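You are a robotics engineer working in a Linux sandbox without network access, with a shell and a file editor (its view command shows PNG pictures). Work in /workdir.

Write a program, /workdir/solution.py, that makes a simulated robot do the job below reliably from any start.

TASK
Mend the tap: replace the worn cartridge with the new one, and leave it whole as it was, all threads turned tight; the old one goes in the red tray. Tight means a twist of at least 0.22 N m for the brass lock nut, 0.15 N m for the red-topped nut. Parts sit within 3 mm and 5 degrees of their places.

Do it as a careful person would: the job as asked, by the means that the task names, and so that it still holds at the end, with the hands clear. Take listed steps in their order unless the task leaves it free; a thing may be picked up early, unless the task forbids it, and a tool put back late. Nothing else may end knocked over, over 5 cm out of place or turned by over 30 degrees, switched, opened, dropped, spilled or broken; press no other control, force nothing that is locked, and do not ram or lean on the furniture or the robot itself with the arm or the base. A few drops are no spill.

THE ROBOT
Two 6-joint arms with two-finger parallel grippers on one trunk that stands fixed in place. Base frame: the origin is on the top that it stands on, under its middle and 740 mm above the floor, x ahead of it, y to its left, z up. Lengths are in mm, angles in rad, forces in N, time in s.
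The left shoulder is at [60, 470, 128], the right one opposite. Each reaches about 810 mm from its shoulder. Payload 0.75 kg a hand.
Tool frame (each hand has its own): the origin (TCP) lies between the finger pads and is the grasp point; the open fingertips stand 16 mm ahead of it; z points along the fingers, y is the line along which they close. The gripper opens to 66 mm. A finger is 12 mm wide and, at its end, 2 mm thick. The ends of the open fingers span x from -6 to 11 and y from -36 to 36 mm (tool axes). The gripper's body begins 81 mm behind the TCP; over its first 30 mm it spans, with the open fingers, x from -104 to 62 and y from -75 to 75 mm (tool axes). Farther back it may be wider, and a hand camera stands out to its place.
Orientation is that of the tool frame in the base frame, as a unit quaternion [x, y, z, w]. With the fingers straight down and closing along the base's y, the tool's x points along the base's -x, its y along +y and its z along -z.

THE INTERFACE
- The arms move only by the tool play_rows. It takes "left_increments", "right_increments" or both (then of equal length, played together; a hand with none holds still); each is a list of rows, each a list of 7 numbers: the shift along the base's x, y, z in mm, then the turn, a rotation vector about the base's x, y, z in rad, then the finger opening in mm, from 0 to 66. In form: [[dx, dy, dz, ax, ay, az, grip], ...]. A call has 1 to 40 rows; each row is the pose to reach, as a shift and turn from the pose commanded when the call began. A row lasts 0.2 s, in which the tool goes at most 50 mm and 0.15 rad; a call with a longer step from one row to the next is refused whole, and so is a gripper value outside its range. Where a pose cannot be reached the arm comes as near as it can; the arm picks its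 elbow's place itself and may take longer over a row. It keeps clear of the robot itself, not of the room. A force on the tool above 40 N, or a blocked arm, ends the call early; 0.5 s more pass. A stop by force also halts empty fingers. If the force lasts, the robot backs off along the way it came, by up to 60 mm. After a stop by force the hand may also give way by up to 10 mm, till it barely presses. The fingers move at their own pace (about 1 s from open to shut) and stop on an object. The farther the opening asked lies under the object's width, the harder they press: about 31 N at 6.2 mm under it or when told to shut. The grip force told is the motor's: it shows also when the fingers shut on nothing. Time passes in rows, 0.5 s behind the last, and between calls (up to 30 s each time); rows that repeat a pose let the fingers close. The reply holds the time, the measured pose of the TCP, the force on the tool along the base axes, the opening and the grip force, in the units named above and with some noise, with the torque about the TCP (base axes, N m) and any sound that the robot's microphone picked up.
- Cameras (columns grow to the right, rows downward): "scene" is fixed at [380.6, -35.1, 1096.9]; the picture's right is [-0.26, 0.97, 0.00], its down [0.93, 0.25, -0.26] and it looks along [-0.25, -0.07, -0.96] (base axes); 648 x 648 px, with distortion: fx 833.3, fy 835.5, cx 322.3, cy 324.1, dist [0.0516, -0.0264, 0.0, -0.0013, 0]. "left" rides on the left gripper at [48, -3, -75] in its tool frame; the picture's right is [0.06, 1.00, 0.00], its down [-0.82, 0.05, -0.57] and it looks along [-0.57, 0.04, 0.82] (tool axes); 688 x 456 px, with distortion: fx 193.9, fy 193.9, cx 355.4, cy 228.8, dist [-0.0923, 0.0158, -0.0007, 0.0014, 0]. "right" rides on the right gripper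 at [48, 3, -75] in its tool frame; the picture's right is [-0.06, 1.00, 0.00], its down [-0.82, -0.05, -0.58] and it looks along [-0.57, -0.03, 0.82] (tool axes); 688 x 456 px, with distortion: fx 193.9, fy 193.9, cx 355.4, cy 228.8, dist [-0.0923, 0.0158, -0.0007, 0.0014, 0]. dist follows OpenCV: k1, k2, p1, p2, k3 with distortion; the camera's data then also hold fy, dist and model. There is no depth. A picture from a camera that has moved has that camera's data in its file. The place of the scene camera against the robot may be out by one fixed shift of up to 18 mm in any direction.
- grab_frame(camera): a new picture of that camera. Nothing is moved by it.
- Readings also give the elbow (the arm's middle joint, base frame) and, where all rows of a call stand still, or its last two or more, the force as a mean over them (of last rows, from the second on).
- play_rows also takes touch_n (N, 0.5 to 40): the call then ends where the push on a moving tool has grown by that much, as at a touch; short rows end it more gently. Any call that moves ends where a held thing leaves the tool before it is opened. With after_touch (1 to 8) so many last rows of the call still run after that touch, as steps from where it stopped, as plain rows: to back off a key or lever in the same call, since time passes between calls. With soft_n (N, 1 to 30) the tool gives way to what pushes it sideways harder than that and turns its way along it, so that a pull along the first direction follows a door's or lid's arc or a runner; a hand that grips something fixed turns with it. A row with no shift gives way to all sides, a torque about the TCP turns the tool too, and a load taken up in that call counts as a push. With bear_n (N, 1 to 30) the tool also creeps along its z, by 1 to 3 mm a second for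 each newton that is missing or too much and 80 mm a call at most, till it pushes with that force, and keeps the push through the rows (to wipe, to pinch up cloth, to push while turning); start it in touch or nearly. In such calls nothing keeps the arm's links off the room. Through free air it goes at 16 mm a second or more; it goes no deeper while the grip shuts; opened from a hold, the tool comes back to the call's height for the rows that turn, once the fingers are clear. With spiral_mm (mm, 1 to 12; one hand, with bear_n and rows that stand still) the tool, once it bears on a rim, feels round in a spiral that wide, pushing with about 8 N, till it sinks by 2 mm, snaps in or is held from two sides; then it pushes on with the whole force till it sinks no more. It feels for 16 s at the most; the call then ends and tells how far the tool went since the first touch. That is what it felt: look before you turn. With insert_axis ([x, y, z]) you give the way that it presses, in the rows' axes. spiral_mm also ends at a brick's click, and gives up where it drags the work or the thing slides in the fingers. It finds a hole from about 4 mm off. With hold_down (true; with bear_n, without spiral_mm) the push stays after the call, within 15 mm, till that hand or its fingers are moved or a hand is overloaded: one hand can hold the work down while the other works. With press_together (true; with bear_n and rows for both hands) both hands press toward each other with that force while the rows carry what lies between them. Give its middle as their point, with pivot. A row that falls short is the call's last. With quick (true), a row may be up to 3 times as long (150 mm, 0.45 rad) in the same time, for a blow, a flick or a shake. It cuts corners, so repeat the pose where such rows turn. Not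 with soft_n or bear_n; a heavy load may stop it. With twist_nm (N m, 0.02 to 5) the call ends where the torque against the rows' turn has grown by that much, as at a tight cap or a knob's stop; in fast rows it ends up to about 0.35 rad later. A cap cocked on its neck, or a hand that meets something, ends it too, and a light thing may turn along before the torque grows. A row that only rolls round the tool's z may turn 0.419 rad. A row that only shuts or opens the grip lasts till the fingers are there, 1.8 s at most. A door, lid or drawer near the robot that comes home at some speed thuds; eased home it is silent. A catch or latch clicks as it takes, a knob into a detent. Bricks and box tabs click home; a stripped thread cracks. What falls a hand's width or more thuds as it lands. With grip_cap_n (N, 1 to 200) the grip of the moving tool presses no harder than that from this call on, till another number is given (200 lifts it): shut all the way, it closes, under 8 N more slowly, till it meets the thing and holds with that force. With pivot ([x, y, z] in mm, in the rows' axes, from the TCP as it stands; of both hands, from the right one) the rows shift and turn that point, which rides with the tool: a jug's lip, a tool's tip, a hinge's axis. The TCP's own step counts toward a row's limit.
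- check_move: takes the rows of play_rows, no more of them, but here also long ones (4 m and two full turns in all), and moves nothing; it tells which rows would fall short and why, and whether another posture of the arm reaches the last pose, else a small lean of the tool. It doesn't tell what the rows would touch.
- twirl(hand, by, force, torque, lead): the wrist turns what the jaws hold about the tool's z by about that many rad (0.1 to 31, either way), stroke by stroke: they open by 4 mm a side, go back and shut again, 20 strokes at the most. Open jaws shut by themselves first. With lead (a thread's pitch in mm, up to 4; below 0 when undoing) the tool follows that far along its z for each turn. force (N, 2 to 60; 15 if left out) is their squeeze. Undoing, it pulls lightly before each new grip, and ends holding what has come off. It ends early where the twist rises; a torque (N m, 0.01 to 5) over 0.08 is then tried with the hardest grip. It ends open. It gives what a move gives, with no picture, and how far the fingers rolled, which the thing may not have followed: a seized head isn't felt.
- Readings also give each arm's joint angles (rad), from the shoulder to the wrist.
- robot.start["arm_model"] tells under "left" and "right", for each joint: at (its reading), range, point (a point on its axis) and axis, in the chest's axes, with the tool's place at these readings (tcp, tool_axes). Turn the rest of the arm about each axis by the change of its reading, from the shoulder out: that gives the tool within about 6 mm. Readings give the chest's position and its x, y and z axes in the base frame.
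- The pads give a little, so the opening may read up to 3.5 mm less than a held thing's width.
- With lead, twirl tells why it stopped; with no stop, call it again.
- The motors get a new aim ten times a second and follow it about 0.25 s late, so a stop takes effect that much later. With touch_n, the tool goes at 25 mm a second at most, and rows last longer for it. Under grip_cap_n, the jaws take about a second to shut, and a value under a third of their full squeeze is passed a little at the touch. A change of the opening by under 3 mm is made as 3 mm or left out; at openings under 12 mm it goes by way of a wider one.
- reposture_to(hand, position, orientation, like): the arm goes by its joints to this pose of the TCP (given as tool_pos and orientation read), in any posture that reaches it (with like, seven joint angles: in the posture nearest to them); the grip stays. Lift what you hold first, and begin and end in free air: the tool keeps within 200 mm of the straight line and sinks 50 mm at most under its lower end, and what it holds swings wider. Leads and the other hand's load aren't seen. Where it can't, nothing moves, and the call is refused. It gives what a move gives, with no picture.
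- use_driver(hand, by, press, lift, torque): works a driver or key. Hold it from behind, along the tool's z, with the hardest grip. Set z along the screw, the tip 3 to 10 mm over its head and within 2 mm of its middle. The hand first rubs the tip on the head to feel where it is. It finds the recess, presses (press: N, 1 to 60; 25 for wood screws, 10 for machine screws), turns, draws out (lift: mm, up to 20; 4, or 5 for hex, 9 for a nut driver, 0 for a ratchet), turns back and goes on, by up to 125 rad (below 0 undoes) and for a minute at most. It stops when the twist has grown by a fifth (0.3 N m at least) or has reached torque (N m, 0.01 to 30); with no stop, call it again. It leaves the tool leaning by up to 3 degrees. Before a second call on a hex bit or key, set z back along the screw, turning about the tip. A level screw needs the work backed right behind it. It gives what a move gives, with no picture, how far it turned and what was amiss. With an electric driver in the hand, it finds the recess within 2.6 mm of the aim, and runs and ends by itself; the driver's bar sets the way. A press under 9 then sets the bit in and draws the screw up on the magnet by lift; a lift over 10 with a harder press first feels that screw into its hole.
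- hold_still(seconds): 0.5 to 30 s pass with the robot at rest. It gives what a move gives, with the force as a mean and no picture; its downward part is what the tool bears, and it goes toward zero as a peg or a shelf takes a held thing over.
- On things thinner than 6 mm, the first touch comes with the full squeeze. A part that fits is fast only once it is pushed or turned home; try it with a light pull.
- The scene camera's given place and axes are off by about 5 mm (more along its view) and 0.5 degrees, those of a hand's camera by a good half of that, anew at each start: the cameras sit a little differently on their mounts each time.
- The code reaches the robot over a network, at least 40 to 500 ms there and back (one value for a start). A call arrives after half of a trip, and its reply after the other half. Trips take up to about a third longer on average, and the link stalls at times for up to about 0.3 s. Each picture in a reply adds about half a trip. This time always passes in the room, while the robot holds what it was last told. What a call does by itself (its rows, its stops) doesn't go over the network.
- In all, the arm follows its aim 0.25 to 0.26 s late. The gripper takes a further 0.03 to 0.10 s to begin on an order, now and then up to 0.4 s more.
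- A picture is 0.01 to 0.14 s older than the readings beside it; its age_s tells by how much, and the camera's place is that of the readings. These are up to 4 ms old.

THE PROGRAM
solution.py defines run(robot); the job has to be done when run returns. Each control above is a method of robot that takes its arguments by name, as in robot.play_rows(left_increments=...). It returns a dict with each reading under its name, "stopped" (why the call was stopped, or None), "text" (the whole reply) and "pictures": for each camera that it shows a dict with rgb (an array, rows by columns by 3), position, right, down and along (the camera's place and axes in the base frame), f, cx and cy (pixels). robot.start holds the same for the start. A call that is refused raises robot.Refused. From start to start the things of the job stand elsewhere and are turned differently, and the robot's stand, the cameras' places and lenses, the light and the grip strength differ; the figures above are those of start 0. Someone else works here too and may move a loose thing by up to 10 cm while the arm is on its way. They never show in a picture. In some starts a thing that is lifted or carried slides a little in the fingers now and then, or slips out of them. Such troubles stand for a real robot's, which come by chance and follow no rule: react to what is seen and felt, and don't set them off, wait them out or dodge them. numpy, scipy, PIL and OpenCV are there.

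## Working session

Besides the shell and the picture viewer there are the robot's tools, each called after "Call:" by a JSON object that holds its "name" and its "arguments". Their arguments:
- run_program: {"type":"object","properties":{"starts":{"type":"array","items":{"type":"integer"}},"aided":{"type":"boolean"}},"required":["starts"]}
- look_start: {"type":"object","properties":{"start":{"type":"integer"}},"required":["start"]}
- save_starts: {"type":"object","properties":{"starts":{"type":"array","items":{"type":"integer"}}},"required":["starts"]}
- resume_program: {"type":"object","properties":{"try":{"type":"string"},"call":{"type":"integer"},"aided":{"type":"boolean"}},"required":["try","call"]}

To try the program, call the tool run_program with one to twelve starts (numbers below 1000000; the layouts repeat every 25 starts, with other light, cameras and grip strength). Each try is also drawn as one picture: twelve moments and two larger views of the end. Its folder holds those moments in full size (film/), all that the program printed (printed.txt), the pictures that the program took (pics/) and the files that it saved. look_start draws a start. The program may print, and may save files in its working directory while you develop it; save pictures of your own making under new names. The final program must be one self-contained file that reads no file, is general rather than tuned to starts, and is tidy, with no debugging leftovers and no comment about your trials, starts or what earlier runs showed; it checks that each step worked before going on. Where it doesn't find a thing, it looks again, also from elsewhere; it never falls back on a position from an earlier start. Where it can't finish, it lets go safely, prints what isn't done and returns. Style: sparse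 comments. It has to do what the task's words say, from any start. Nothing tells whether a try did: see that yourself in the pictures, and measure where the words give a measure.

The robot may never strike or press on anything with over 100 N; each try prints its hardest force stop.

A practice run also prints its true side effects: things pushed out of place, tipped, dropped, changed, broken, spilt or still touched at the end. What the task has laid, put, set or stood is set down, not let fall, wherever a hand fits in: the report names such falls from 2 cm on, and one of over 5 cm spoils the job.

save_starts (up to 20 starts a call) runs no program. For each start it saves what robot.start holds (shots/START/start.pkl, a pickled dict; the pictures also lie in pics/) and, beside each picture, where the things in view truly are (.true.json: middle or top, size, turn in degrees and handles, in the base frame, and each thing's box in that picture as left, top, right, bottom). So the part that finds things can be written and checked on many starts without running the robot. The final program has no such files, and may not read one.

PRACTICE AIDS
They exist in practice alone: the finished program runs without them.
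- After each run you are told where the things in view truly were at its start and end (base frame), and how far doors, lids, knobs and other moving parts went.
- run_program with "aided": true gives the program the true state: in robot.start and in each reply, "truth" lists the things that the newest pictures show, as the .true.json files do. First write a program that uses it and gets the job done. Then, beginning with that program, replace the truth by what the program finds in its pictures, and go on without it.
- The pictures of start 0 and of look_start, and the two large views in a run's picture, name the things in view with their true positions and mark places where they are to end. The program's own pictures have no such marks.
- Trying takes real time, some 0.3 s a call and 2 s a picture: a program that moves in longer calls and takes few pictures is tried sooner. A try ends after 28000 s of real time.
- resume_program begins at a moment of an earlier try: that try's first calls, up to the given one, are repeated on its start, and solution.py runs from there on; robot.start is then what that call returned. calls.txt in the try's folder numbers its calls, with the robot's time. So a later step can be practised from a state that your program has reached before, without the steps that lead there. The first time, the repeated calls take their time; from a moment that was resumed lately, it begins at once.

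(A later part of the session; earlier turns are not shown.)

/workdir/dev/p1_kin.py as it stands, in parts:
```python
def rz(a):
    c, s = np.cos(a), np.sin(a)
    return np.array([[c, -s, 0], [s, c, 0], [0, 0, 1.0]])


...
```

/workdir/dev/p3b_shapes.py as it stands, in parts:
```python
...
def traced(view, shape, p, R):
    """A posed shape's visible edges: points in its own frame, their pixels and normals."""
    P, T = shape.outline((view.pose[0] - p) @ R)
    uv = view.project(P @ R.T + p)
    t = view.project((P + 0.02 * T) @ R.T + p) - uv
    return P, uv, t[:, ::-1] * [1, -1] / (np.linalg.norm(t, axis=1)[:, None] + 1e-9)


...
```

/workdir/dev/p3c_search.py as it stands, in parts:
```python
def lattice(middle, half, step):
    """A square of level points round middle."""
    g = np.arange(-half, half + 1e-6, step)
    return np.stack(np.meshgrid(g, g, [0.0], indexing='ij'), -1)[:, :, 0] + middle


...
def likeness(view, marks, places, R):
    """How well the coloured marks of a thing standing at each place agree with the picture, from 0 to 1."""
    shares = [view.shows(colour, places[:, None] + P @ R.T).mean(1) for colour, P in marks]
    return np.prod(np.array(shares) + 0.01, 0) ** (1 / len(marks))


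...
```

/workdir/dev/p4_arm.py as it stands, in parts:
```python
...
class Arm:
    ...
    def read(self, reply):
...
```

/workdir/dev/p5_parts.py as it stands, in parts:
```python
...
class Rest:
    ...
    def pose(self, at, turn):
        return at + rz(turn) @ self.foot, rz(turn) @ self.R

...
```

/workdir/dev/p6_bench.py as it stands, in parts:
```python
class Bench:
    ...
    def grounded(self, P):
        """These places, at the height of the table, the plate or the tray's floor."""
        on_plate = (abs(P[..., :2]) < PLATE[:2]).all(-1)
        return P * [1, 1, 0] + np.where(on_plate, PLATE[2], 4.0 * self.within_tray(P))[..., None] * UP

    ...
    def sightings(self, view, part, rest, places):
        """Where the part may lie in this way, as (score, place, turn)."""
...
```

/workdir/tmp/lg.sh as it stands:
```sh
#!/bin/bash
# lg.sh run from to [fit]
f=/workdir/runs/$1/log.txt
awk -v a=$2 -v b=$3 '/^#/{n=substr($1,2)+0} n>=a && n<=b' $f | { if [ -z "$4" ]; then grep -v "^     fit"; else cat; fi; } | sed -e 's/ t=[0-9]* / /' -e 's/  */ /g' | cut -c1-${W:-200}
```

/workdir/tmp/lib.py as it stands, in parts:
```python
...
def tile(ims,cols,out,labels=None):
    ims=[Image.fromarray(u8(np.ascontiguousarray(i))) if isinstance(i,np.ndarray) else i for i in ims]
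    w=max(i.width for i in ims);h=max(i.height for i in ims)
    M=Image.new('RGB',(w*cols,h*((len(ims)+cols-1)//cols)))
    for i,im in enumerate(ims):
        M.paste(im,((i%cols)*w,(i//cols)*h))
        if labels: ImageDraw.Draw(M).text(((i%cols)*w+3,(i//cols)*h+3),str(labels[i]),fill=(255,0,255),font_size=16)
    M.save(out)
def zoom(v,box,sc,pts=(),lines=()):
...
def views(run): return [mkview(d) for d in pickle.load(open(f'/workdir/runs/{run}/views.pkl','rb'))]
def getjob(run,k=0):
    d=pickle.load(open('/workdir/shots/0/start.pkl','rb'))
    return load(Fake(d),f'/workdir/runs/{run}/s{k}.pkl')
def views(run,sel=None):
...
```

Call:
{"name": "run_program", "arguments": {"starts": [262,263,264,265,266,267,268,269,270,271,272,275], "aided": true}}

```text
start 262: the program ran to its end; ended at 905 s after 521 calls; force stops 0; side effects: none; picture: runs/065_start262/film.png
truly, at the start (base frame, mm): new cartridge middle [188.0, -115.0, 44.0], turned 123.0 degrees; cross handle middle [115.0, -50.0, 138.0], turned 90.0 degrees; gold dome cover middle [115.0, -50.0, 99.0], turned 90.0 degrees; scrap tray top [91.0, 180.0, 4.0], turned 95.0 degrees; red tray middle [91.0, 180.0, 15.0], turned 95.0 degrees
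truly, at the end (base frame, mm): cross handle middle [115.0, -50.0, 138.0], turned 90.0 degrees; brass lock nut middle [115.0, -50.0, 95.0], turned -85.0 degrees; gold dome cover middle [115.0, -50.0, 99.0], turned 89.0 degrees; red-topped nut top [-135.0, -50.0, 0.0], turned 90.0 degrees; worn cartridge middle [89.0, 184.0, 48.0], turned 50.0 degrees; scrap tray top [91.0, 180.0, 4.0], turned 95.0 degrees; red tray middle [91.0, 180.0, 15.0], turned 95.0 degrees
0 strip red-topped nut   from call  41  t=196 real=151 at=[-100.  -110.1   -0.1] axis=[0.1 0. ]
1 strip cross handle     from call  98  t=234 real=179 at=[  -1.2 -160.7   -0.1] axis=[ 0.5 -0.1]
2 strip dome cover       from call 121  t=274 real=208 at=[-100.2 -192.4   -0.1] axis=[0.1 0.3]
3 strip lock nut         from call 144  t=396 real=291 at=[-169.9  -79.3   -0.2] axis=[0.6 0.1]
4 scrap worn cartridge   from call 211  t=455 real=330 at=[-27.  234.5   4. ] axis=[-0.4  0.4]
5 fit new cartridge      from call 244  t=508 real=365 at=[ 0.1 -0.6 76. ] axis=[0. 0.]
6 fit lock nut           from call 276  t=649 real=469 at=[ 0.1 -0.1 80.7] axis=[0.6 0.1]
7 fit dome cover         from call 360  t=707 real=517 at=[-0.8 -0.2 80.6] axis=[0.1 0.3]
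8 fit cross handle       from call 400  t=750 real=558 at=[  0.4  -0.7 124.2] axis=[ 0.5 -0.1]
the red-topped nut is no longer under the hand
9 fit red-topped nut     from call 429  t=893 real=731 at=[ -0.1  -0.2 152.4] axis=[0.1 0. ]
end at call 516

start 263: the program ran to its end; ended at 899 s after 524 calls; force stops 0; side effects: none; picture: runs/065_start263/film.png
truly, at the start (base frame, mm): new cartridge middle [211.0, 0.0, 44.0], turned 96.0 degrees; cross handle middle [115.0, 50.0, 138.0], turned 90.0 degrees; gold dome cover middle [115.0, 50.0, 99.0], turned 90.0 degrees; scrap tray top [198.0, 257.0, 4.0], turned 116.0 degrees; red tray middle [198.0, 257.0, 15.0], turned 116.0 degrees
truly, at the end (base frame, mm): cross handle middle [115.0, 50.0, 138.0], turned 90.0 degrees; gold dome cover middle [115.0, 50.0, 99.0], turned 90.0 degrees; worn cartridge middle [197.0, 261.0, 48.0], turned 72.0 degrees; scrap tray top [198.0, 256.0, 4.0], turned 116.0 degrees; red tray middle [198.0, 256.0, 15.0], turned 116.0 degrees
0 strip red-topped nut   from call  40  t=210 real=160 at=[-102.3  109.1   -0.1] axis=[-0.2 -0. ]
1 strip cross handle     from call 109  t=249 real=188 at=[-40.8 150.2   0. ] axis=[ 0.3 -0. ]
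2 strip dome cover       from call 132  t=291 real=220 at=[-131.2  191.4    0.1] axis=[-0.3 -0. ]
3 strip lock nut         from call 157  t=421 real=307 at=[-153.4   79.2   -0.1] axis=[ 0.2 -0.1]
4 scrap worn cartridge   from call 229  t=466 real=336 at=[ 84.  209.6   4. ] axis=[0.  0.1]
5 fit new cartridge      from call 257  t=511 real=368 at=[-0.5 -0.1 76. ] axis=[0. 0.]
6 fit lock nut           from call 287  t=647 real=468 at=[ 0.   0.2 80.8] axis=[ 0.2 -0.1]
7 fit dome cover         from call 368  t=709 real=518 at=[-0.5  0.2 80.7] axis=[-0.3 -0. ]
8 fit cross handle       from call 409  t=754 real=558 at=[ -0.5  -0.6 124.5] axis=[ 0.3 -0. ]
9 fit red-topped nut     from call 439  t=887 real=724 at=[ -0.5   0.4 153.3] axis=[-0.2 -0. ]
end at call 519

start 264: the program ran to its end; ended at 864 s after 584 calls; force stops 0; side effects: none; picture: runs/065_start264/film.png
truly, at the start (base frame, mm): new cartridge middle [234.0, -137.0, 44.0], turned 72.0 degrees; cross handle middle [115.0, 0.0, 138.0], turned 90.0 degrees; gold dome cover middle [115.0, 0.0, 99.0], turned 90.0 degrees; red-topped nut top [-135.0, 0.0, 0.0], turned 90.0 degrees; scrap tray top [167.0, 210.0, 4.0], turned 110.0 degrees; red tray middle [167.0, 210.0, 15.0], turned 110.0 degrees
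truly, at the end (base frame, mm): cross handle middle [115.0, 0.0, 138.0], turned 90.0 degrees; brass lock nut middle [115.0, 0.0, 95.0], turned -130.0 degrees; gold dome cover middle [115.0, 0.0, 99.0], turned 90.0 degrees; red-topped nut top [-135.0, 0.0, 0.0], turned 90.0 degrees; worn cartridge middle [165.0, 211.0, 48.0], turned 61.0 degrees; scrap tray top [167.0, 210.0, 4.0], turned 110.0 degrees; red tray middle [167.0, 210.0, 15.0], turned 110.0 degrees
0 strip red-topped nut   from call  41  t=185 real=145 at=[ -60.  -140.1   -0.1] axis=[-0.3 -0.3]
1 strip cross handle     from call 103  t=221 real=173 at=[  18.5 -161.5   -0. ] axis=[ 0.4 -0.1]
2 strip dome cover       from call 128  t=266 real=209 at=[-151.3 -130.    -0. ] axis=[-0.7 -0.2]
3 strip lock nut         from call 158  t=402 real=300 at=[ -79.5 -217.8   -0.2] axis=[-0.1 -0.2]
4 scrap worn cartridge   from call 252  t=451 real=332 at=[ 49.6 210.3   4. ] axis=[ 0.  -0.1]
5 fit new cartridge      from call 283  t=492 real=360 at=[-0.5  0.5 76.2] axis=[0. 0.]
6 fit lock nut           from call 313  t=643 real=475 at=[-0.1 -0.3 80.7] axis=[-0.1 -0.2]
7 fit dome cover         from call 424  t=701 real=521 at=[-0.8 -0.2 79.5] axis=[-0.7 -0.2]
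8 fit cross handle       from call 469  t=737 real=557 at=[ -0.1   0.4 123.9] axis=[ 0.4 -0.1]
9 fit red-topped nut     from call 498  t=853 real=707 at=[ -0.3  -0.2 152.7] axis=[-0.3 -0.3]
end at call 579

start 265: the program ran to its end; ended at 842 s after 540 calls; force stops 0; side effects: none; picture: runs/065_start265/film.png
truly, at the start (base frame, mm): new cartridge middle [46.0, -225.0, 44.0], turned 126.0 degrees; cross handle middle [115.0, 0.0, 138.0], turned 90.0 degrees; gold dome cover middle [115.0, 0.0, 99.0], turned 90.0 degrees; red-topped nut top [-135.0, 0.0, 0.0], turned 90.0 degrees; scrap tray top [204.0, 223.0, 4.0], turned 80.0 degrees; red tray middle [204.0, 223.0, 15.0], turned 80.0 degrees
truly, at the end (base frame, mm): cross handle middle [115.0, 0.0, 138.0], turned 90.0 degrees; gold dome cover middle [115.0, 0.0, 99.0], turned 91.0 degrees; red-topped nut top [-135.0, 0.0, 0.0], turned 90.0 degrees; worn cartridge middle [202.0, 221.0, 48.0], turned 124.0 degrees; scrap tray top [204.0, 222.0, 4.0], turned 80.0 degrees; red tray middle [204.0, 222.0, 15.0], turned 80.0 degrees
0 strip red-topped nut   from call  41  t=183 real=138 at=[  -1.1 -161.    -0. ] axis=[-0.5  0.1]
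1 strip cross handle     from call  99  t=222 real=168 at=[ -79.5 -139.7    0. ] axis=[0.3 0.2]
2 strip dome cover       from call 125  t=261 real=197 at=[-179.6 -129.6    0.2] axis=[-0.7  0.7]
3 strip lock nut         from call 152  t=376 real=273 at=[  80.9 -130.    -0.2] axis=[-0.6  0.2]
4 scrap worn cartridge   from call 220  t=427 real=309 at=[ 87.  221.2   4. ] axis=[-0.3 -0. ]
5 fit new cartridge      from call 251  t=472 real=340 at=[-0.5 -0.2 77. ] axis=[0. 0.]
6 fit lock nut           from call 282  t=619 real=447 at=[ 0.1  0.  81.3] axis=[-0.6  0.2]
7 fit dome cover         from call 383  t=676 real=493 at=[-0.4  0.1 79.8] axis=[-0.7  0.7]
8 fit cross handle       from call 426  t=712 real=528 at=[  0.3   0.1 124.2] axis=[0.3 0.2]
9 fit red-topped nut     from call 454  t=831 real=674 at=[ -0.3   0.1 152.8] axis=[-0.5  0.1]
end at call 535

start 266: the program ran to its end; ended at 812 s after 531 calls; force stops 0; side effects: none; picture: runs/065_start266/film.png
truly, at the start (base frame, mm): new cartridge middle [209.0, -81.0, 44.0], turned 111.0 degrees; cross handle middle [115.0, 0.0, 138.0], turned 90.0 degrees; gold dome cover middle [115.0, 0.0, 99.0], turned 90.0 degrees; red-topped nut top [-135.0, 0.0, 0.0], turned 90.0 degrees; scrap tray top [111.0, 244.0, 4.0], turned 99.0 degrees; red tray middle [111.0, 244.0, 15.0], turned 99.0 degrees
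truly, at the end (base frame, mm): new cartridge middle [115.0, 0.0, 120.0], turned 169.0 degrees; cross handle middle [115.0, 0.0, 138.0], turned 90.0 degrees; gold dome cover middle [115.0, 0.0, 99.0], turned 90.0 degrees; red-topped nut top [-135.0, 0.0, 0.0], turned 90.0 degrees; worn cartridge middle [109.0, 247.0, 48.0], turned 95.0 degrees; scrap tray top [111.0, 244.0, 4.0], turned 99.0 degrees; red tray middle [111.0, 244.0, 15.0], turned 99.0 degrees
0 strip red-topped nut   from call  41  t=189 real=149 at=[ -61.2 -140.4   -0.1] axis=[-0.1 -0.1]
1 strip cross handle     from call 106  t=225 real=177 at=[  18.6 -161.3   -0.1] axis=[ 0.2 -0.2]
2 strip dome cover       from call 131  t=267 real=211 at=[-150.2 -131.6   -0.2] axis=[-0.6  0.6]
3 strip lock nut         from call 158  t=375 real=284 at=[ -81.5 -220.2   -0.2] axis=[0.1 0.1]
4 scrap worn cartridge   from call 223  t=420 real=313 at=[ -6.  245.9   4.1] axis=[-0.1 -0.3]
5 fit new cartridge      from call 252  t=467 real=346 at=[-0.5  0.1 76.8] axis=[0. 0.]
6 fit lock nut           from call 285  t=590 real=441 at=[-0.1  0.3 80.4] axis=[0.1 0.1]
7 fit dome cover         from call 368  t=652 real=490 at=[-1.   0.2 80.1] axis=[-0.6  0.6]
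8 fit cross handle       from call 417  t=689 real=526 at=[  0.    0.5 123.3] axis=[ 0.2 -0.2]
9 fit red-topped nut     from call 447  t=801 real=651 at=[ -0.1   0.1 152.1] axis=[-0.1 -0.1]
end at call 526

start 267: the program ran to its end; ended at 799 s after 528 calls; force stops 0; side effects: none; picture: runs/065_start267/film.png
truly, at the start (base frame, mm): new cartridge middle [213.0, -162.0, 44.0], turned 76.0 degrees; cross handle middle [115.0, -100.0, 138.0], turned 90.0 degrees; gold dome cover middle [115.0, -100.0, 99.0], turned 90.0 degrees; red-topped nut top [-135.0, -100.0, 0.0], turned 90.0 degrees; scrap tray top [92.0, 149.0, 4.0], turned 78.0 degrees
truly, at the end (base frame, mm): new cartridge middle [115.0, -100.0, 120.0], turned 133.0 degrees; cross handle middle [115.0, -100.0, 138.0], turned 90.0 degrees; gold dome cover middle [115.0, -100.0, 99.0], turned 90.0 degrees; red-topped nut top [-135.0, -100.0, 0.0], turned 90.0 degrees; worn cartridge middle [89.0, 147.0, 48.0], turned 119.0 degrees; scrap tray top [92.0, 149.0, 4.0], turned 78.0 degrees; red tray middle [92.0, 149.0, 15.0], turned 78.0 degrees
0 strip red-topped nut   from call  37  t=167 real=141 at=[-128.5  -39.1   -0.1] axis=[-0.4 -0.2]
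1 strip cross handle     from call  97  t=202 real=167 at=[ -89.7 -121.    -0. ] axis=[ 0.1 -0.2]
2 strip dome cover       from call 120  t=236 real=192 at=[  20.4 -159.6   -0.2] axis=[-1.1 -0.5]
3 strip lock nut         from call 143  t=350 real=274 at=[-188.2  -98.    -0.1] axis=[-0.7 -0.4]
4 scrap worn cartridge   from call 211  t=434 real=331 at=[-26.8 245.8   3.9] axis=[-0.5 -0.3]
5 fit new cartridge      from call 268  t=477 real=362 at=[-0.   0.3 76.3] axis=[0. 0.]
6 fit lock nut           from call 297  t=598 real=453 at=[-0.4  0.  81.5] axis=[-0.7 -0.4]
7 fit dome cover         from call 380  t=647 real=493 at=[-0.8  0.1 80.6] axis=[-1.1 -0.5]
8 fit cross handle       from call 419  t=684 real=526 at=[ -0.1   0.  123.9] axis=[ 0.1 -0.2]
9 fit red-topped nut     from call 449  t=789 real=659 at=[ -0.3  -0.  152.9] axis=[-0.4 -0.2]
end at call 523

start 268: the program ran to its end; ended at 1344 s after 917 calls; force stops 0; side effects: none; picture: runs/065_start268/film.png
truly, at the start (base frame, mm): new cartridge middle [142.0, 37.0, 44.0], turned 137.0 degrees; cross handle middle [15.0, 100.0, 138.0], turned 90.0 degrees; gold dome cover middle [15.0, 100.0, 99.0], turned 90.0 degrees; scrap tray top [112.0, 272.0, 4.0], turned 102.0 degrees; red tray middle [112.0, 272.0, 15.0], turned 102.0 degrees
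truly, at the end (base frame, mm): cross handle middle [15.0, 99.0, 138.0], turned -180.0 degrees; gold dome cover middle [15.0, 100.0, 99.0], turned 124.0 degrees; worn cartridge middle [112.0, 275.0, 48.0], turned 11.0 degrees; scrap tray top [112.0, 271.0, 4.0], turned 102.0 degrees; red tray middle [112.0, 271.0, 15.0], turned 102.0 degrees
0 strip red-topped nut   from call  38  t=291 real=222 at=[-90.2 119.5  -0.1] axis=[-0.1 -0. ]
1 strip cross handle     from call 189  t=325 real=246 at=[-89.6 199.8  -0.1] axis=[0.5 0.2]
2 strip dome cover       from call 211  t=364 real=271 at=[-190.1  171.    -0.2] axis=[ 0.3 -0.2]
3 strip lock nut         from call 234  t=625 real=450 at=[-111.5   30.    -0.1] axis=[ 0.6 -0. ]
4 scrap worn cartridge   from call 422  t=667 real=482 at=[ 98.4 174.3   4.1] axis=[ 0.1 -0.8]
5 fit new cartridge      from call 449  t=707 real=513 at=[-0.3 -1.2 76.7] axis=[0. 0.]
6 fit lock nut           from call 476  t=1011 real=801 at=[ 0.4 -0.3 81.5] axis=[ 0.6 -0. ]
7 fit dome cover         from call 691  t=1068 real=853 at=[-0.1 -0.1 79.4] axis=[ 0.3 -0.2]
8 fit cross handle       from call 730  t=1115 real=901 at=[  0.3  -0.8 124.6] axis=[0.5 0.2]
9 fit red-topped nut     from call 758  t=1332 real=1132 at=[  0.3  -0.  152.6] axis=[-0.1 -0. ]
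end at call 912

start 269: the program ran to its end; ended at 816 s after 509 calls; force stops 0; side effects: none; picture: runs/065_start269/film.png
truly, at the start (base frame, mm): new cartridge middle [163.0, -29.0, 44.0], turned -68.0 degrees; cross handle middle [115.0, 100.0, 138.0], turned 90.0 degrees; gold dome cover middle [115.0, 100.0, 99.0], turned 90.0 degrees; red-topped nut top [-135.0, 100.0, 0.0], turned 90.0 degrees; worn cartridge middle [115.0, 100.0, 120.0], turned 90.0 degrees; scrap tray top [181.0, 299.0, 4.0], turned 62.0 degrees; red tray middle [181.0, 299.0, 15.0], turned 62.0 degrees
truly, at the end (base frame, mm): cross handle middle [115.0, 100.0, 138.0], turned 90.0 degrees; gold dome cover middle [115.0, 100.0, 99.0], turned 89.0 degrees; red-topped nut top [-135.0, 100.0, 0.0], turned 90.0 degrees; worn cartridge middle [177.0, 300.0, 48.0], turned 107.0 degrees; scrap tray top [182.0, 299.0, 4.0], turned 62.0 degrees; red tray middle [182.0, 299.0, 15.0], turned 62.0 degrees
0 strip red-topped nut   from call  37  t=183 real=139 at=[-131.7   38.2   -0.1] axis=[-0.1 -0. ]
1 strip cross handle     from call 104  t=220 real=170 at=[-92.  121.7  -0.1] axis=[0.6 0.3]
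2 strip dome cover       from call 127  t=260 real=199 at=[-190.9  100.5   -0.2] axis=[ 0.3 -0.3]
3 strip lock nut         from call 153  t=380 real=279 at=[-190.7  202.3   -0.2] axis=[ 1.  -0.2]
4 scrap worn cartridge   from call 220  t=420 real=307 at=[ 63.8 198.9   4. ] axis=[-0.2 -0.5]
5 fit new cartridge      from call 247  t=458 real=334 at=[-0.6 -0.1 76.2] axis=[0. 0.]
6 fit lock nut           from call 275  t=593 real=432 at=[ 0.1  0.2 82. ] axis=[ 1.  -0.2]
7 fit dome cover         from call 361  t=643 real=474 at=[-0.3 -0.  79.9] axis=[ 0.3 -0.3]
8 fit cross handle       from call 397  t=686 real=510 at=[ -0.4   0.3 123.8] axis=[0.6 0.3]
9 fit red-topped nut     from call 428  t=805 real=658 at=[ -0.2  -0.  153.2] axis=[-0.1 -0. ]
end at call 504

start 270: the program ran to its end; ended at 944 s after 532 calls; force stops 0; side effects: none; picture: runs/065_start270/film.png
truly, at the start (base frame, mm): new cartridge middle [196.0, -89.0, 44.0], turned -78.0 degrees; cross handle middle [115.0, 50.0, 138.0], turned 90.0 degrees; gold dome cover middle [115.0, 50.0, 99.0], turned 90.0 degrees; scrap tray top [123.0, 288.0, 4.0], turned 106.0 degrees; red tray middle [123.0, 288.0, 15.0], turned 106.0 degrees
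truly, at the end (base frame, mm): cross handle middle [115.0, 49.0, 138.0], turned 90.0 degrees; gold dome cover middle [115.0, 50.0, 99.0], turned 89.0 degrees; worn cartridge middle [122.0, 291.0, 48.0], turned 61.0 degrees; scrap tray top [123.0, 288.0, 4.0], turned 106.0 degrees; red tray middle [123.0, 288.0, 15.0], turned 106.0 degrees
0 strip red-topped nut   from call  37  t=191 real=142 at=[-108.9   98.9   -0.1] axis=[0. 0.]
1 strip cross handle     from call  98  t=233 real=176 at=[-130.1  180.9    0. ] axis=[ 0.2 -0.1]
2 strip dome cover       from call 124  t=277 real=210 at=[100.6 111.3   0.1] axis=[-0.1 -0.2]
3 strip lock nut         from call 150  t=407 real=296 at=[-180.3   80.8   -0.2] axis=[-0.1  0.1]
4 scrap worn cartridge   from call 220  t=454 real=328 at=[  6.9 240.4   4.1] axis=[-0.6  0. ]
5 fit new cartridge      from call 250  t=500 real=357 at=[-0.7 -0.7 76.7] axis=[0. 0.]
6 fit lock nut           from call 278  t=649 real=467 at=[-0.4  0.  81.9] axis=[-0.1  0.1]
7 fit dome cover         from call 363  t=708 real=511 at=[-0.7 -0.1 79.8] axis=[-0.1 -0.2]
the cross handle is no longer under the hand
8 fit cross handle       from call 401  t=798 real=606 at=[ -0.3  -0.8 124.1] axis=[ 0.2 -0.1]
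9 fit red-topped nut     from call 447  t=932 real=783 at=[ -0.1  -0.  152.5] axis=[0. 0.]
end at call 527

start 271: the program ran to its end; ended at 908 s after 556 calls; force stops 0; side effects: none; picture: runs/065_start271/film.png
truly, at the start (base frame, mm): new cartridge middle [231.0, -145.0, 44.0], turned -99.0 degrees; cross handle middle [115.0, -100.0, 138.0], turned 90.0 degrees; gold dome cover middle [115.0, -100.0, 99.0], turned 90.0 degrees; red-topped nut top [-135.0, -100.0, 0.0], turned 90.0 degrees; worn cartridge middle [115.0, -100.0, 120.0], turned 90.0 degrees; scrap tray top [139.0, 106.0, 4.0], turned 89.0 degrees
truly, at the end (base frame, mm): new cartridge middle [116.0, -100.0, 120.0], turned -19.0 degrees; cross handle middle [116.0, -100.0, 138.0], turned 90.0 degrees; gold dome cover middle [115.0, -100.0, 99.0], turned 90.0 degrees; red-topped nut top [-135.0, -100.0, 0.0], turned 90.0 degrees; worn cartridge middle [135.0, 104.0, 48.0], turned 90.0 degrees; scrap tray top [139.0, 106.0, 4.0], turned 89.0 degrees; red tray middle [139.0, 106.0, 15.0], turned 89.0 degrees
0 strip red-topped nut   from call  36  t=183 real=149 at=[-129.2  -39.5   -0.1] axis=[-0.3 -0.2]
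1 strip cross handle     from call  99  t=219 real=177 at=[ -89.8 -121.3   -0.1] axis=[ 0.2 -0.3]
2 strip dome cover       from call 121  t=257 real=205 at=[   9.7 -159.8   -0.1] axis=[-0.3 -0.2]
3 strip lock nut         from call 145  t=379 real=290 at=[-209.2  -20.8   -0.1] axis=[-0.2 -0.3]
4 scrap worn cartridge   from call 215  t=477 real=355 at=[ 19.  203.7   4. ] axis=[-0.9 -0.3]
5 fit new cartridge      from call 276  t=526 real=386 at=[-0.4  0.3 77.3] axis=[0. 0.]
6 fit lock nut           from call 305  t=672 real=501 at=[-0.4  0.  81.4] axis=[-0.2 -0.3]
7 fit dome cover         from call 400  t=733 real=548 at=[-0.8  0.1 80.8] axis=[-0.3 -0.2]
8 fit cross handle       from call 444  t=773 real=585 at=[  0.9  -0.3 123.7] axis=[ 0.2 -0.3]
9 fit red-topped nut     from call 473  t=898 real=751 at=[  0.   -0.  152.2] axis=[-0.3 -0.2]
end at call 551

start 272: the program ran to its end; ended at 783 s after 524 calls; force stops 0; side effects: none; picture: runs/065_start272/film.png
truly, at the start (base frame, mm): new cartridge middle [161.0, -91.0, 44.0], turned -58.0 degrees; cross handle middle [115.0, 50.0, 138.0], turned 90.0 degrees; gold dome cover middle [115.0, 50.0, 99.0], turned 90.0 degrees; red-topped nut top [-135.0, 50.0, 0.0], turned 90.0 degrees; worn cartridge middle [115.0, 50.0, 120.0], turned 90.0 degrees; scrap tray top [190.0, 254.0, 4.0], turned 61.0 degrees; red tray middle [190.0, 254.0, 15.0], turned 61.0 degrees
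truly, at the end (base frame, mm): new cartridge middle [115.0, 50.0, 120.0], turned -58.0 degrees; cross handle middle [115.0, 50.0, 138.0], turned 89.0 degrees; gold dome cover middle [115.0, 50.0, 99.0], turned 90.0 degrees; red-topped nut top [-135.0, 50.0, 0.0], turned 90.0 degrees; worn cartridge middle [190.0, 255.0, 48.0], turned 107.0 degrees; scrap tray top [190.0, 254.0, 4.0], turned 61.0 degrees; red tray middle [190.0, 254.0, 15.0], turned 61.0 degrees
0 strip red-topped nut   from call  38  t=173 real=135 at=[-102.3  109.    -0.1] axis=[-0.4  0.3]
1 strip cross handle     from call 103  t=209 real=165 at=[-182.4   78.3   -0. ] axis=[0.3 0.4]
2 strip dome cover       from call 129  t=246 real=194 at=[-100.9  190.7   -0.1] axis=[-0.3  0.3]
3 strip lock nut         from call 154  t=356 real=268 at=[-201.1  199.8   -0.2] axis=[0.1 0.3]
4 scrap worn cartridge   from call 221  t=394 real=295 at=[ 75.2 204.3   4. ] axis=[-0.5  0.4]
5 fit new cartridge      from call 250  t=437 real=324 at=[ 0.1  0.3 76.7] axis=[0. 0.]
6 fit lock nut           from call 280  t=570 real=419 at=[-0.1  0.  80.2] axis=[0.1 0.3]
7 fit dome cover         from call 368  t=622 real=459 at=[-0.7  0.2 80.1] axis=[-0.3  0.3]
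8 fit cross handle       from call 409  t=662 real=497 at=[ -0.1   0.6 123.8] axis=[0.3 0.4]
9 fit red-topped nut     from call 440  t=772 real=615 at=[  0.1   0.  152.3] axis=[-0.4  0.3]
end at call 519

start 275: the program ran to its end; ended at 1020 s after 506 calls; force stops 0; side effects: none; picture: runs/065_start275/film.png
truly, at the start (base frame, mm): new cartridge middle [116.0, -299.0, 44.0], turned 72.0 degrees; cross handle middle [115.0, -50.0, 138.0], turned 90.0 degrees; gold dome cover middle [115.0, -50.0, 99.0], turned 90.0 degrees; red-topped nut top [-135.0, -50.0, 0.0], turned 90.0 degrees; scrap tray top [112.0, 124.0, 4.0], turned 96.0 degrees
truly, at the end (base frame, mm): new cartridge middle [115.0, -51.0, 120.0], turned 14.0 degrees; cross handle middle [203.0, -257.0, 14.0], turned -3.0 degrees; brass lock nut middle [115.0, -50.0, 95.0], turned -88.0 degrees; gold dome cover middle [115.0, -50.0, 99.0], turned 90.0 degrees; red-topped nut top [-135.0, -50.0, 0.0], turned 90.0 degrees; worn cartridge middle [111.0, 124.0, 48.0], turned 90.0 degrees; scrap tray top [112.0, 124.0, 4.0], turned 96.0 degrees; red tray middle [112.0, 124.0, 15.0], turned 96.0 degrees
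0 strip red-topped nut   from call  41  t=209 real=163 at=[-101.8 -113.6   -0.1] axis=[0.3 0.1]
  #113 move<travel<approach stopped in row 8 (right hand): the held thing left the tool; the commanded pose is now the measured one 
the cross handle slipped in the fingers
1 strip cross handle     from call 101  t=283 real=223 at=[  99.8 -203.6   -0.1] axis=[0.8 0.5]
2 strip dome cover       from call 129  t=322 real=250 at=[  -0.3 -163.3    0.1] axis=[0.4 1.4]
3 strip lock nut         from call 151  t=462 real=346 at=[-180.3  -82.4   -0.2] axis=[0.8 1.4]
4 scrap worn cartridge   from call 221  t=522 real=383 at=[ -4.3 173.8   4.1] axis=[-1.2 -0.2]
5 fit new cartridge      from call 252  t=577 real=419 at=[-0.  -0.1 76.4] axis=[0. 0.]
6 fit lock nut           from call 283  t=755 real=563 at=[ 0.5  0.7 80.7] axis=[0.8 1.4]
7 fit dome cover         from call 383  t=826 real=627 at=[-0.4  0.4 80.4] axis=[0.4 1.4]
FAILED at call 506 Trouble('the cross handle could not be handled')
```

```bash
cd /workdir; grep -h "there" runs/065_*/log.txt | awk '{$1="";print}' | sort | awk '{k=$1" "$2; a[k]=a[k]" "$0} END{for(k in a) print a[k]}' | sed -e 's/  */ /g' -e 's/\(red-topped nut\|cross handle\|dome cover\|lock nut\|new cartridge\|worn cartridge\) 0.00 //2g' | cut -c1-420; W=170 tmp/lg.sh 065_start275 110 129 | grep -v "travel"; W=170 tmp/lg.sh 065_start275 425 470 | grep -v "travel"
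```

```text
 new cartridge 0.00 [0.68 0.81 0.76] [0.68 1.01 0.68] [0.68 1.01 0.68] [0.68 1.01 0.68] [0.68 1.01 0.76] [0.68 1.01 0.76] [0.68 1.01 0.76] [0.68 1.01 0.76] [0.68 1.01 0.76] [0.76 1.01 0.76] [0.76 1.01 0.76] [0.76 1.01 0.76]
 red-topped nut 0.00 [0.01 1.01] [0.84 0.84] [0.84 0.84] [0.93 0.93] [0.93 0.93] [0.93 1.01] [0.93 1.01] [0.93 1.01] [1.01 1.01] [1.01 1.01] [1.01 1.01] [1.01 1.01]
 dome cover 0.00 [0.84 1.01 0.59] [0.84 1.01 0.68] [0.88 1.01 0.68] [0.88 1.01 0.68] [0.93 1.01 0.59] [0.93 1.01 0.68] [0.93 1.01 0.76] [0.93 1.01 0.93] [0.97 0.93 0.68] [0.97 1.01 0.68] [0.97 1.01 0.84] [1.01 1.01 0.76]
 cross handle 0.00 [0.01 0.01 0.93] [1.01 1.01 0.59] [1.01 1.01 0.59] [1.01 1.01 0.59] [1.01 1.01 0.68] [1.01 1.01 0.68] [1.01 1.01 0.68] [1.01 1.01 0.68] [1.01 1.01 0.68] [1.01 1.01 0.68] [1.01 1.01 0.68] [1.01 1.01 0.76]
 lock nut 0.00 [1.01 0.59] [1.01 0.59] [1.01 0.59] [1.01 0.59] [1.01 0.59] [1.01 0.59] [1.01 0.59] [1.01 0.59] [1.01 0.59] [1.01 0.59] [1.01 0.59] [1.01 0.59]
 worn cartridge 0.00 [1.01 1.01 0.76] [1.01 1.01 0.76]
#110 r fingers<grip<take_off p=[ 0.6 1.9 151.4] tilt=[0.1 0.5] yaw=0.78 open=33.4 gf=28 F=[1.2 1.9 3.7] Mz=-0.05 dev=[ 4 8 5 2 7 -5] 
#111 r comes_loose<take_off<fetch p=[ 0.6 2. 158.5] tilt=[0.2 0.1] yaw=0.78 open=33.4 gf=28 F=[ 0.5 -2.8 -5.8] Mz=-0.04 dev=[ 3 -16 -6 4 -3 -5] 
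#112 r move<take_off<fetch p=[ 0.2 0.4 200.5] tilt=[ 0.1 -0.3] yaw=0.79 open=33.4 gf=29 F=[-0.9 -0.2 -6.3] Mz=0.04 dev=[ -8 -14 -16 4 6 -5] 
#114 r slack<release<recover p=[ -0.1 -157.4 202. ] tilt=[0.1 0.1] yaw=0.89 open=0.0 gf=22 F=[-0.9 0.6 0.4] Mz=-0.06 dev=[ 0 -3 0 0 0 0] 
#115 r fingers<release<recover p=[ -0.5 -157.2 202. ] tilt=[-0.1 0.2] yaw=0.89 open=49.2 gf=0 F=[-0.9 -1. -0.1] Mz=-0.01 dev=[ 1 -2 -2 -4 2 2] 
#116 r move<rise<recover p=[ -0.4 -157.1 202.1] tilt=[-0.1 0.2] yaw=0.89 open=49.2 gf=0 F=[-1.3 -2.2 -0.5] Mz=-0.08 dev=[-1 1 -1 -1 1 -1] 
#119 LOOK strip cross handle look_from<recover<carry_out [('new cartr', [116.0, -299.0, 44.0], 72.0, 0), ('cross han', [203.0, -257.0, 14.0], -3.0, 180), ('brass loc', [1
 on tap cross handle [ 0.1 -0.2 123.5] yaw 0.42 share 0.23 like 0.72
 perched cross handle 0.36
#122 LOOK strip cross handle look_from<recover<carry_out [('new cartr', [116.0, -299.0, 44.0], 72.0, 0), ('cross han', [203.0, -257.0, 14.0], -3.0, 180), ('brass loc', [1
 see cross handle 0.70 [ 89.8 -206.6 0. ] tilt 3.14 turn -0.06
#125 r move<close_in<pick p=[ 129. -250.4 188.7] tilt=[-27. 29.5] yaw=-0.84 open=57.1 gf=0 F=[1. 1.7 3.2] Mz=-0.15 dev=[-7 3 9 6 2 -7] 
#126 r move<close_in<pick p=[ 127.4 -250.2 72.7] tilt=[-26.9 29.9] yaw=-0.84 open=57.1 gf=0 F=[1.2 1. 3.5] Mz=0.00 dev=[-4 5 4 2 2 -2] 
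#127 LOOK strip cross handle close_in<pick<fetch [('new cartr', [116.0, -299.0, 44.0], 72.0, 0), ('cross han', [203.0, -257.0, 14.0], -3.0, 180), ('gold dome', [115.0, -5
 see cross handle 0.62 [ 99.8 -203.6 -0.1] tilt 0.00 turn -0.05
#128 r move<rise<close_in p=[ 127.6 -250.1 194.9] tilt=[-26.9 29.9] yaw=-0.84 open=57.1 gf=0 F=[-1.3 0.5 -5.9] Mz=0.07 dev=[ -4 -11 -10 2 2 7] 
#129 r move<rise<close_in p=[ 126.9 -249.6 197.1] tilt=[0.2 0.6] yaw=-0.84 open=57.1 gf=0 F=[ 0.8 -1.5 -4.6] Mz=0.08 dev=[ 6 -5 -8 -3 1 4] 
==== 2 strip dome cover
#425 LOOK fit dome cover fit<first_lost<carry_out [('new cartr', [115.0, -51.0, 120.0], 14.0, 0), ('cross han', [203.0, -257.0, 14.0], -3.0, 180), ('brass loc', [115.0, -
 on tap dome cover [-0.4 0.4 80.4] yaw 0.00 share 0.69 like 0.97
==== 8 fit cross handle
#429 LOOK fit cross handle close_in<pick<fetch [('new cartr', [115.0, -51.0, 120.0], 14.0, 0), ('cross han', [203.0, -257.0, 14.0], -3.0, 180), ('gold dome', [115.0, -50.
 see cross handle 0.75 [ 93. -203.9 0. ] tilt 3.14 turn -0.07
#432 r move<close_in<pick p=[ 132. -248.6 187.1] tilt=[-26.4 29.8] yaw=-0.85 open=57.8 gf=0 F=[1.7 1.9 3.3] Mz=-0.14 dev=[-6 3 7 7 5 -8] 
#433 r move<close_in<pick p=[ 131.8 -249. 74.1] tilt=[-26.3 30.3] yaw=-0.86 open=57.8 gf=0 F=[1.8 0.8 3.7] Mz=0.02 dev=[-1 7 7 3 0 -5] 
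#434 LOOK fit cross handle close_in<pick<fetch [('new cartr', [115.0, -51.0, 120.0], 14.0, 0), ('cross han', [203.0, -257.0, 14.0], -3.0, 180), ('gold dome', [115.0, -50.
 see cross handle 0.63 [ 99.5 -203.5 -0.1] tilt 0.00 turn -0.05
#435 r move<rise<close_in p=[ 131.2 -249.5 196.4] tilt=[-26.1 30.2] yaw=-0.86 open=57.8 gf=0 F=[-1.2 -0.6 -5.4] Mz=0.03 dev=[ 0 -7 -9 1 1 4] 
#436 r move<rise<close_in p=[ 132. -247.9 195. ] tilt=[-0.2 0.4] yaw=-0.86 open=57.8 gf=0 F=[-3.2 -5.6 -3.8] Mz=0.12 dev=[ 8 5 -8 -5 2 7] 
#439 LOOK fit cross handle close_in<pick<fetch [('new cartr', [115.0, -51.0, 120.0], 14.0, 0), ('cross han', [203.0, -257.0, 14.0], -3.0, 180), ('gold dome', [115.0, -50.
 see cross handle 0.75 [ 92.6 -203.9 0.1] tilt 3.14 turn -0.06
#442 r move<close_in<pick p=[ 131.6 -248.5 188.7] tilt=[-26.8 29.6] yaw=-0.84 open=57.8 gf=0 F=[0.5 1.7 2.9] Mz=-0.12 dev=[-7 3 9 7 1 -7] 
#443 r move<close_in<pick p=[ 130.5 -248.8 73.5] tilt=[-26.5 30. ] yaw=-0.85 open=57.8 gf=0 F=[1.5 1.1 3.8] Mz=0.05 dev=[-3 8 5 4 1 -7] 
#444 LOOK fit cross handle close_in<pick<fetch [('new cartr', [115.0, -51.0, 120.0], 14.0, 0), ('cross han', [203.0, -257.0, 14.0], -3.0, 180), ('gold dome', [115.0, -50.
 see cross handle 0.65 [ 99.7 -203.5 -0.2] tilt 0.00 turn -0.06
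#445 r move<rise<close_in p=[ 129.7 -248.7 195.8] tilt=[-26.3 30.1] yaw=-0.85 open=57.8 gf=0 F=[-1.3 0.8 -5.5] Mz=0.06 dev=[ -4 -7 -11 1 2 5] 
#446 r move<rise<close_in p=[ 130.7 -247.9 195.3] tilt=[-0.1 0.3] yaw=-0.86 open=57.8 gf=0 F=[-3.2 -5.6 -3.4] Mz=0.11 dev=[ 7 5 -8 -4 -1 5] 
#449 LOOK fit cross handle close_in<pick<fetch [('new cartr', [115.0, -51.0, 120.0], 14.0, 0), ('cross han', [203.0, -257.0, 14.0], -3.0, 180), ('gold dome', [115.0, -50.
 see cross handle 0.79 [ 92.9 -203.9 0.1] tilt 3.14 turn -0.06
#452 r move<close_in<pick p=[ 132.5 -247.9 188.7] tilt=[-26.5 29.9] yaw=-0.85 open=57.8 gf=0 F=[1.3 1.8 3.3] Mz=-0.16 dev=[-6 4 8 5 4 -7] 
#453 r move<close_in<pick p=[ 131.1 -248.2 73. ] tilt=[-26.5 30.1] yaw=-0.85 open=57.8 gf=0 F=[2. 0.5 3.9] Mz=0.00 dev=[-1 6 5 2 2 -6] 
#454 LOOK fit cross handle close_in<pick<fetch [('new cartr', [115.0, -51.0, 120.0], 14.0, 0), ('cross han', [203.0, -257.0, 14.0], -3.0, 180), ('gold dome', [115.0, -50.
 see cross handle 0.60 [ 99.6 -203.8 -0.1] tilt 0.00 turn -0.05
#455 r move<rise<close_in p=[ 131.3 -248.5 196.2] tilt=[-26.3 30. ] yaw=-0.85 open=57.8 gf=0 F=[-1.2 0.2 -5.5] Mz=0.01 dev=[-2 -8 -8 2 1 6] 
#456 r move<rise<close_in p=[ 130.9 -246.4 195.3] tilt=[-0.5 0.4] yaw=-0.85 open=57.8 gf=0 F=[-3.7 -5.2 -4.6] Mz=0.09 dev=[ 6 3 -7 -6 0 7] 
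#459 LOOK fit cross handle close_in<pick<fetch [('new cartr', [115.0, -51.0, 120.0], 14.0, 0), ('cross han', [203.0, -257.0, 14.0], -3.0, 180), ('gold dome', [115.0, -50.
 see cross handle 0.76 [ 93.2 -203.7 0.1] tilt 3.14 turn -0.06
#462 r move<close_in<pick p=[ 131.9 -249.1 188.4] tilt=[-26.5 29.8] yaw=-0.85 open=57.8 gf=0 F=[1.3 1.6 3.3] Mz=-0.13 dev=[-4 5 7 7 2 -6] 
#463 r move<close_in<pick p=[ 131.8 -248.2 73. ] tilt=[-26.7 30. ] yaw=-0.85 open=57.8 gf=0 F=[ 2.2 -0.9 3.8] Mz=0.03 dev=[ 6 4 8 4 -1 -6] 
#464 LOOK fit cross handle close_in<pick<fetch [('new cartr', [115.0, -51.0, 120.0], 14.0, 0), ('cross han', [203.0, -257.0, 14.0], -3.0, 180), ('gold dome', [115.0, -50.
 see cross handle 0.58 [ 99.7 -203.6 -0.1] tilt 0.00 turn -0.05
#465 r move<rise<close_in p=[ 131.4 -248. 196.4] tilt=[-26.9 29.8] yaw=-0.84 open=57.8 gf=0 F=[-0.3 -1. -5.6] Mz=0.02 dev=[ 3 -10 -7 2 -1 6] 
#466 r move<rise<close_in p=[ 131.2 -247.3 197.1] tilt=[0.1 0.8] yaw=-0.84 open=57.8 gf=0 F=[ 0.4 -1.5 -4.2] Mz=0.14 dev=[ 6 -5 -8 -5 0 6] 
#469 LOOK fit cross handle close_in<pick<fetch [('new cartr', [115.0, -51.0, 120.0], 14.0, 0), ('cross han', [203.0, -257.0, 14.0], -3.0, 180), ('gold dome', [115.0, -50.
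 see cross handle 0.79 [ 92.8 -204. 0.1] tilt 3.14 turn -0.06
```

```bash
cd /workdir; head -30 runs/065_start275/log.txt | grep -v "^#\|fit" ; grep -A6 "^right" runs/065_start275/log.txt | head -5;  W=170 tmp/lg.sh 065_start275 434 434 fit; cat > tmp/t1.py <<'E'
exec(open('/workdir/tmp/lib.py').read())
log = print
run = '065_start275'; job = getjob(run, 8); h = job.handle; ims = []
for v in views(run, lambda d: d['call'] in (429, 434)):
    for rest in h.upright, h.toppled[-1]:
        h.rest, h.at, h.turn = rest, np.array([93., -204, 0]), -0.06
        s, at, turn = max(job.sightings(v, h, rest, job.grounded(lattice(h.at, 20, 1.5))), key=lambda o: o[0])
        print(v.call, rest.tilt, s, at, turn, likeness(v, rest.marks, at[None], rz(turn)))
        _, uv, _ = traced(v, h.shape, *rest.pose(at, turn)); c = uv.mean(0)
        ims.append(zoom(v, (c[0] - 50, c[1] - 50, c[0] + 50, c[1] + 50), 5.5, [(uv, 'magenta')]))
tile(ims, 2, '/workdir/tmp/a.png')
E
python3 tmp/t1.py
```

```text
right [107.81 -46.56   4.34] [ 0.2 -0.  -0.2 -1.5  2.3  1.3 -1.2] [ 0.6  3.4 -2.2] n 14 rms 0.56
left [112.92 -49.78  -1.01] [-0.4  0.   0.  -0.   1.1 -0.1  4.3] [ 3.  -0.9  2.5] n 16 rms 0.69
main right tray [102. 128.   8.] new [ 110. -297.    4.]
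==== 0 strip red-topped nut
#42 t=97 r move<travel<take_off         p=[ -0.4   0.8 201.7] tilt=[-0.   0.4] yaw=-0.01 open=38.9 gf=0 F=[ 0.4  2.3 -2.8] Mz=-0.13 dev=[  3 -10  -8  -1   2  -8]  
#434 LOOK fit cross handle close_in<pick<fetch [('new cartr', [115.0, -51.0, 120.0], 14.0, 0), ('cross han', [203.0, -257.0, 14.0], -3.0, 180), ('gold dome', [115.0, -50.
 fit sightings<see<close_in from [ 100.1 -202.9 0. ] to [ 99.5 -203.5 -0.1] [-0. -0. -2.9] 0.67
 fit sightings<see<close_in from [ 98.9 -202.9 0. ] to [ 99.5 -203.5 -0.1] [-0. -0. -3.2] 0.62
 fit sightings<see<close_in from [ 98.9 -202.9 0. ] to [ 99.4 -203.5 -0.1] [ -0. -0. -22.4] 0.42
 fit sightings<see<close_in from [ 91.1 -195.3 7.9] to [ 90.4 -194.2 7.9] [33.7 32.8 -1.5] 0.39
 fit sightings<see<close_in from [ 93.1 -190.1 7.9] to [ 91.4 -193.1 7.9] [34.7 31.6 -5. ] 0.37
 fit sightings<see<close_in from [ 86.9 -197.1 7.9] to [ 86.6 -197.6 7.9] [26.1 39.4 21.6] 0.23
 fit sightings<see<close_in from [ 98. -199.1 7.9] to [ 98. -198.8 7.9] [ 50.5 4.9 -74.2] 0.19
 fit sightings<see<close_in from [ 95.8 -197.7 7.9] to [ 97.4 -198.2 7.9] [ 50.2 5.7 -72.4] 0.17
 fit sightings<see<close_in from [ 99.9 -200.9 7.9] to [ 99.4 -201.7 7.9] [ 52.1 -0.5 -85.6] 0.21
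 fit sightings<see<close_in from [ 87.9 -187.6 7.9] to [ 87.9 -187.4 7.9] [ 42.5 21.7 -33.9] 0.19
 fit sightings<see<close_in from [ 108. -203.8 7.9] to [ 108.2 -203.2 7.9] [ 51.3 -48.4 -162.3] 0.26
 fit sightings<see<close_in from [ 97.5 -202.9 7.9] to [ 97.6 -202.6 7.9] [ 52.9 -40.8 -152.5] 0.29
 fit sightings<see<close_in from [ 101.8 -214.3 6.1] to [ 101.1 -213.9 6.1] [-10.7 49.8 164.1] 0.45
 fit sightings<see<close_in from [ 98.4 -192.3 6.1] to [ 96.9 -193.6 6.1] [33.5 7.8 -6.2] 0.35
 fit sightings<see<close_in from [ 92.8 -209.4 6.1] to [ 93.1 -209.7 6.1] [ 14.6 36.6 100.2] 0.38
 fit sightings<see<close_in from [ 86.4 -194. 6.1] to [ 87.2 -193.6 6.1] [32.2 12. 8. ] 0.23
 fit sightings<see<close_in from [ 97.8 -190.5 6.1] to [ 97.7 -192.7 6.1] [ 26.1 -36.1 -135.6] 0.19
 fit sightings<see<close_in from [ 87.1 -189.7 6.1] to [ 87.7 -189.2 6.1] [33.2 8.9 -2.6] 0.22
 fit sightings<see<close_in from [ 104.7 -217.9 6.1] to [ 103.7 -218.5 6.1] [ 23.6 -40. -145.7] 0.24
 fit sightings<see<close_in from [ 93.1 -219.9 6.1] to [ 92.6 -219.3 6.1] [ 30. -28.4 -115.3] 0.19
 fit sightings<see<close_in from [ 80.3 -226.3 6.1] to [ 78.9 -227.3 6.1] [ 19.5 -45.7 -159.5] 0.20
 fit sightings<see<close_in from [ 110. -207.1 6.1] to [ 109.9 -206.1 6.1] [ 50.7 -13.8 -170. ] 0.45
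 fit sightings<see<close_in from [ 89.7 -199.6 6.1] to [ 90. -199.7 6.1] [10. 32.9 -0.9] 0.36
 fit sightings<see<close_in from [ 89.3 -197.8 6.1] to [ 88.6 -198. 6.1] [ 12.7 32. -10.4] 0.33
 fit sightings<see<close_in from [ 72.5 -207.5 6.1] to [ 71.5 -208.7 6.1] [ 18.1 29.7 -29.1] 0.17
 fit sightings<see<close_in from [ 91.1 -216.8 6.1] to [ 91.1 -216. 6.1] [-22.6 32.2 99.4] 0.23
 fit sightings<see<close_in from [ 87.9 -216.5 6.1] to [ 88.7 -215.5 6.1] [-19.6 33.1 90.9] 0.21
 fit sightings<see<close_in from [ 93. -203.9 28. ] to [ 92.3 -204.8 28. ] [ -12.5 -179.6 -0. ] 0.16
 fit sightings<see<close_in from [ 98.6 -201.6 28. ] to [ 98. -202.3 28. ] [ -5.6 -179.9 -0. ] 0.51
 fit sightings<see<close_in from [ 98.6 -202.8 28. ] to [ 98.2 -202.4 28. ] [ -7.6 -179.8 -0. ] 0.48
 fit sightings<see<close_in from [ 97.4 -202.8 28. ] to [ 98.3 -202.4 28. ] [ -44. -174.5 -0. ] 0.24
 fit sightings<see<close_in from [ 82.4 -224.5 28. ] to [ 80.8 -223.5 28. ] [-30.3 177.4 0. ] 0.21
 fit sightings<see<close_in from [ 86. -206.5 28. ] to [ 86. -206.7 28. ] [-50.5 172.8 0. ] 0.14
 fit sightings<see<close_in from [ 81.2 -224.5 28. ] to [ 81. -223.6 28. ] [-28.7 177.7 0. ] 0.23
 see cross handle 0.63 [ 99.5 -203.5 -0.1] tilt 0.00 turn -0.05
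429 0 0.5760294563325388 [  92.45 -202.88   -0.07] -0.06718925547338635 [1.01]
429 3.141592653589793 0.7497526257026695 [  93.05 -203.88    0.05] -0.06761468715873836 [1.01]
434 0 0.6294517905416542 [  99.47 -203.54   -0.11] -0.05109516261807467 [0.88]
434 3.141592653589793 0.45933617335334653 [  97.94 -202.33    0.05] -0.06252241789401126 [0.87]
```

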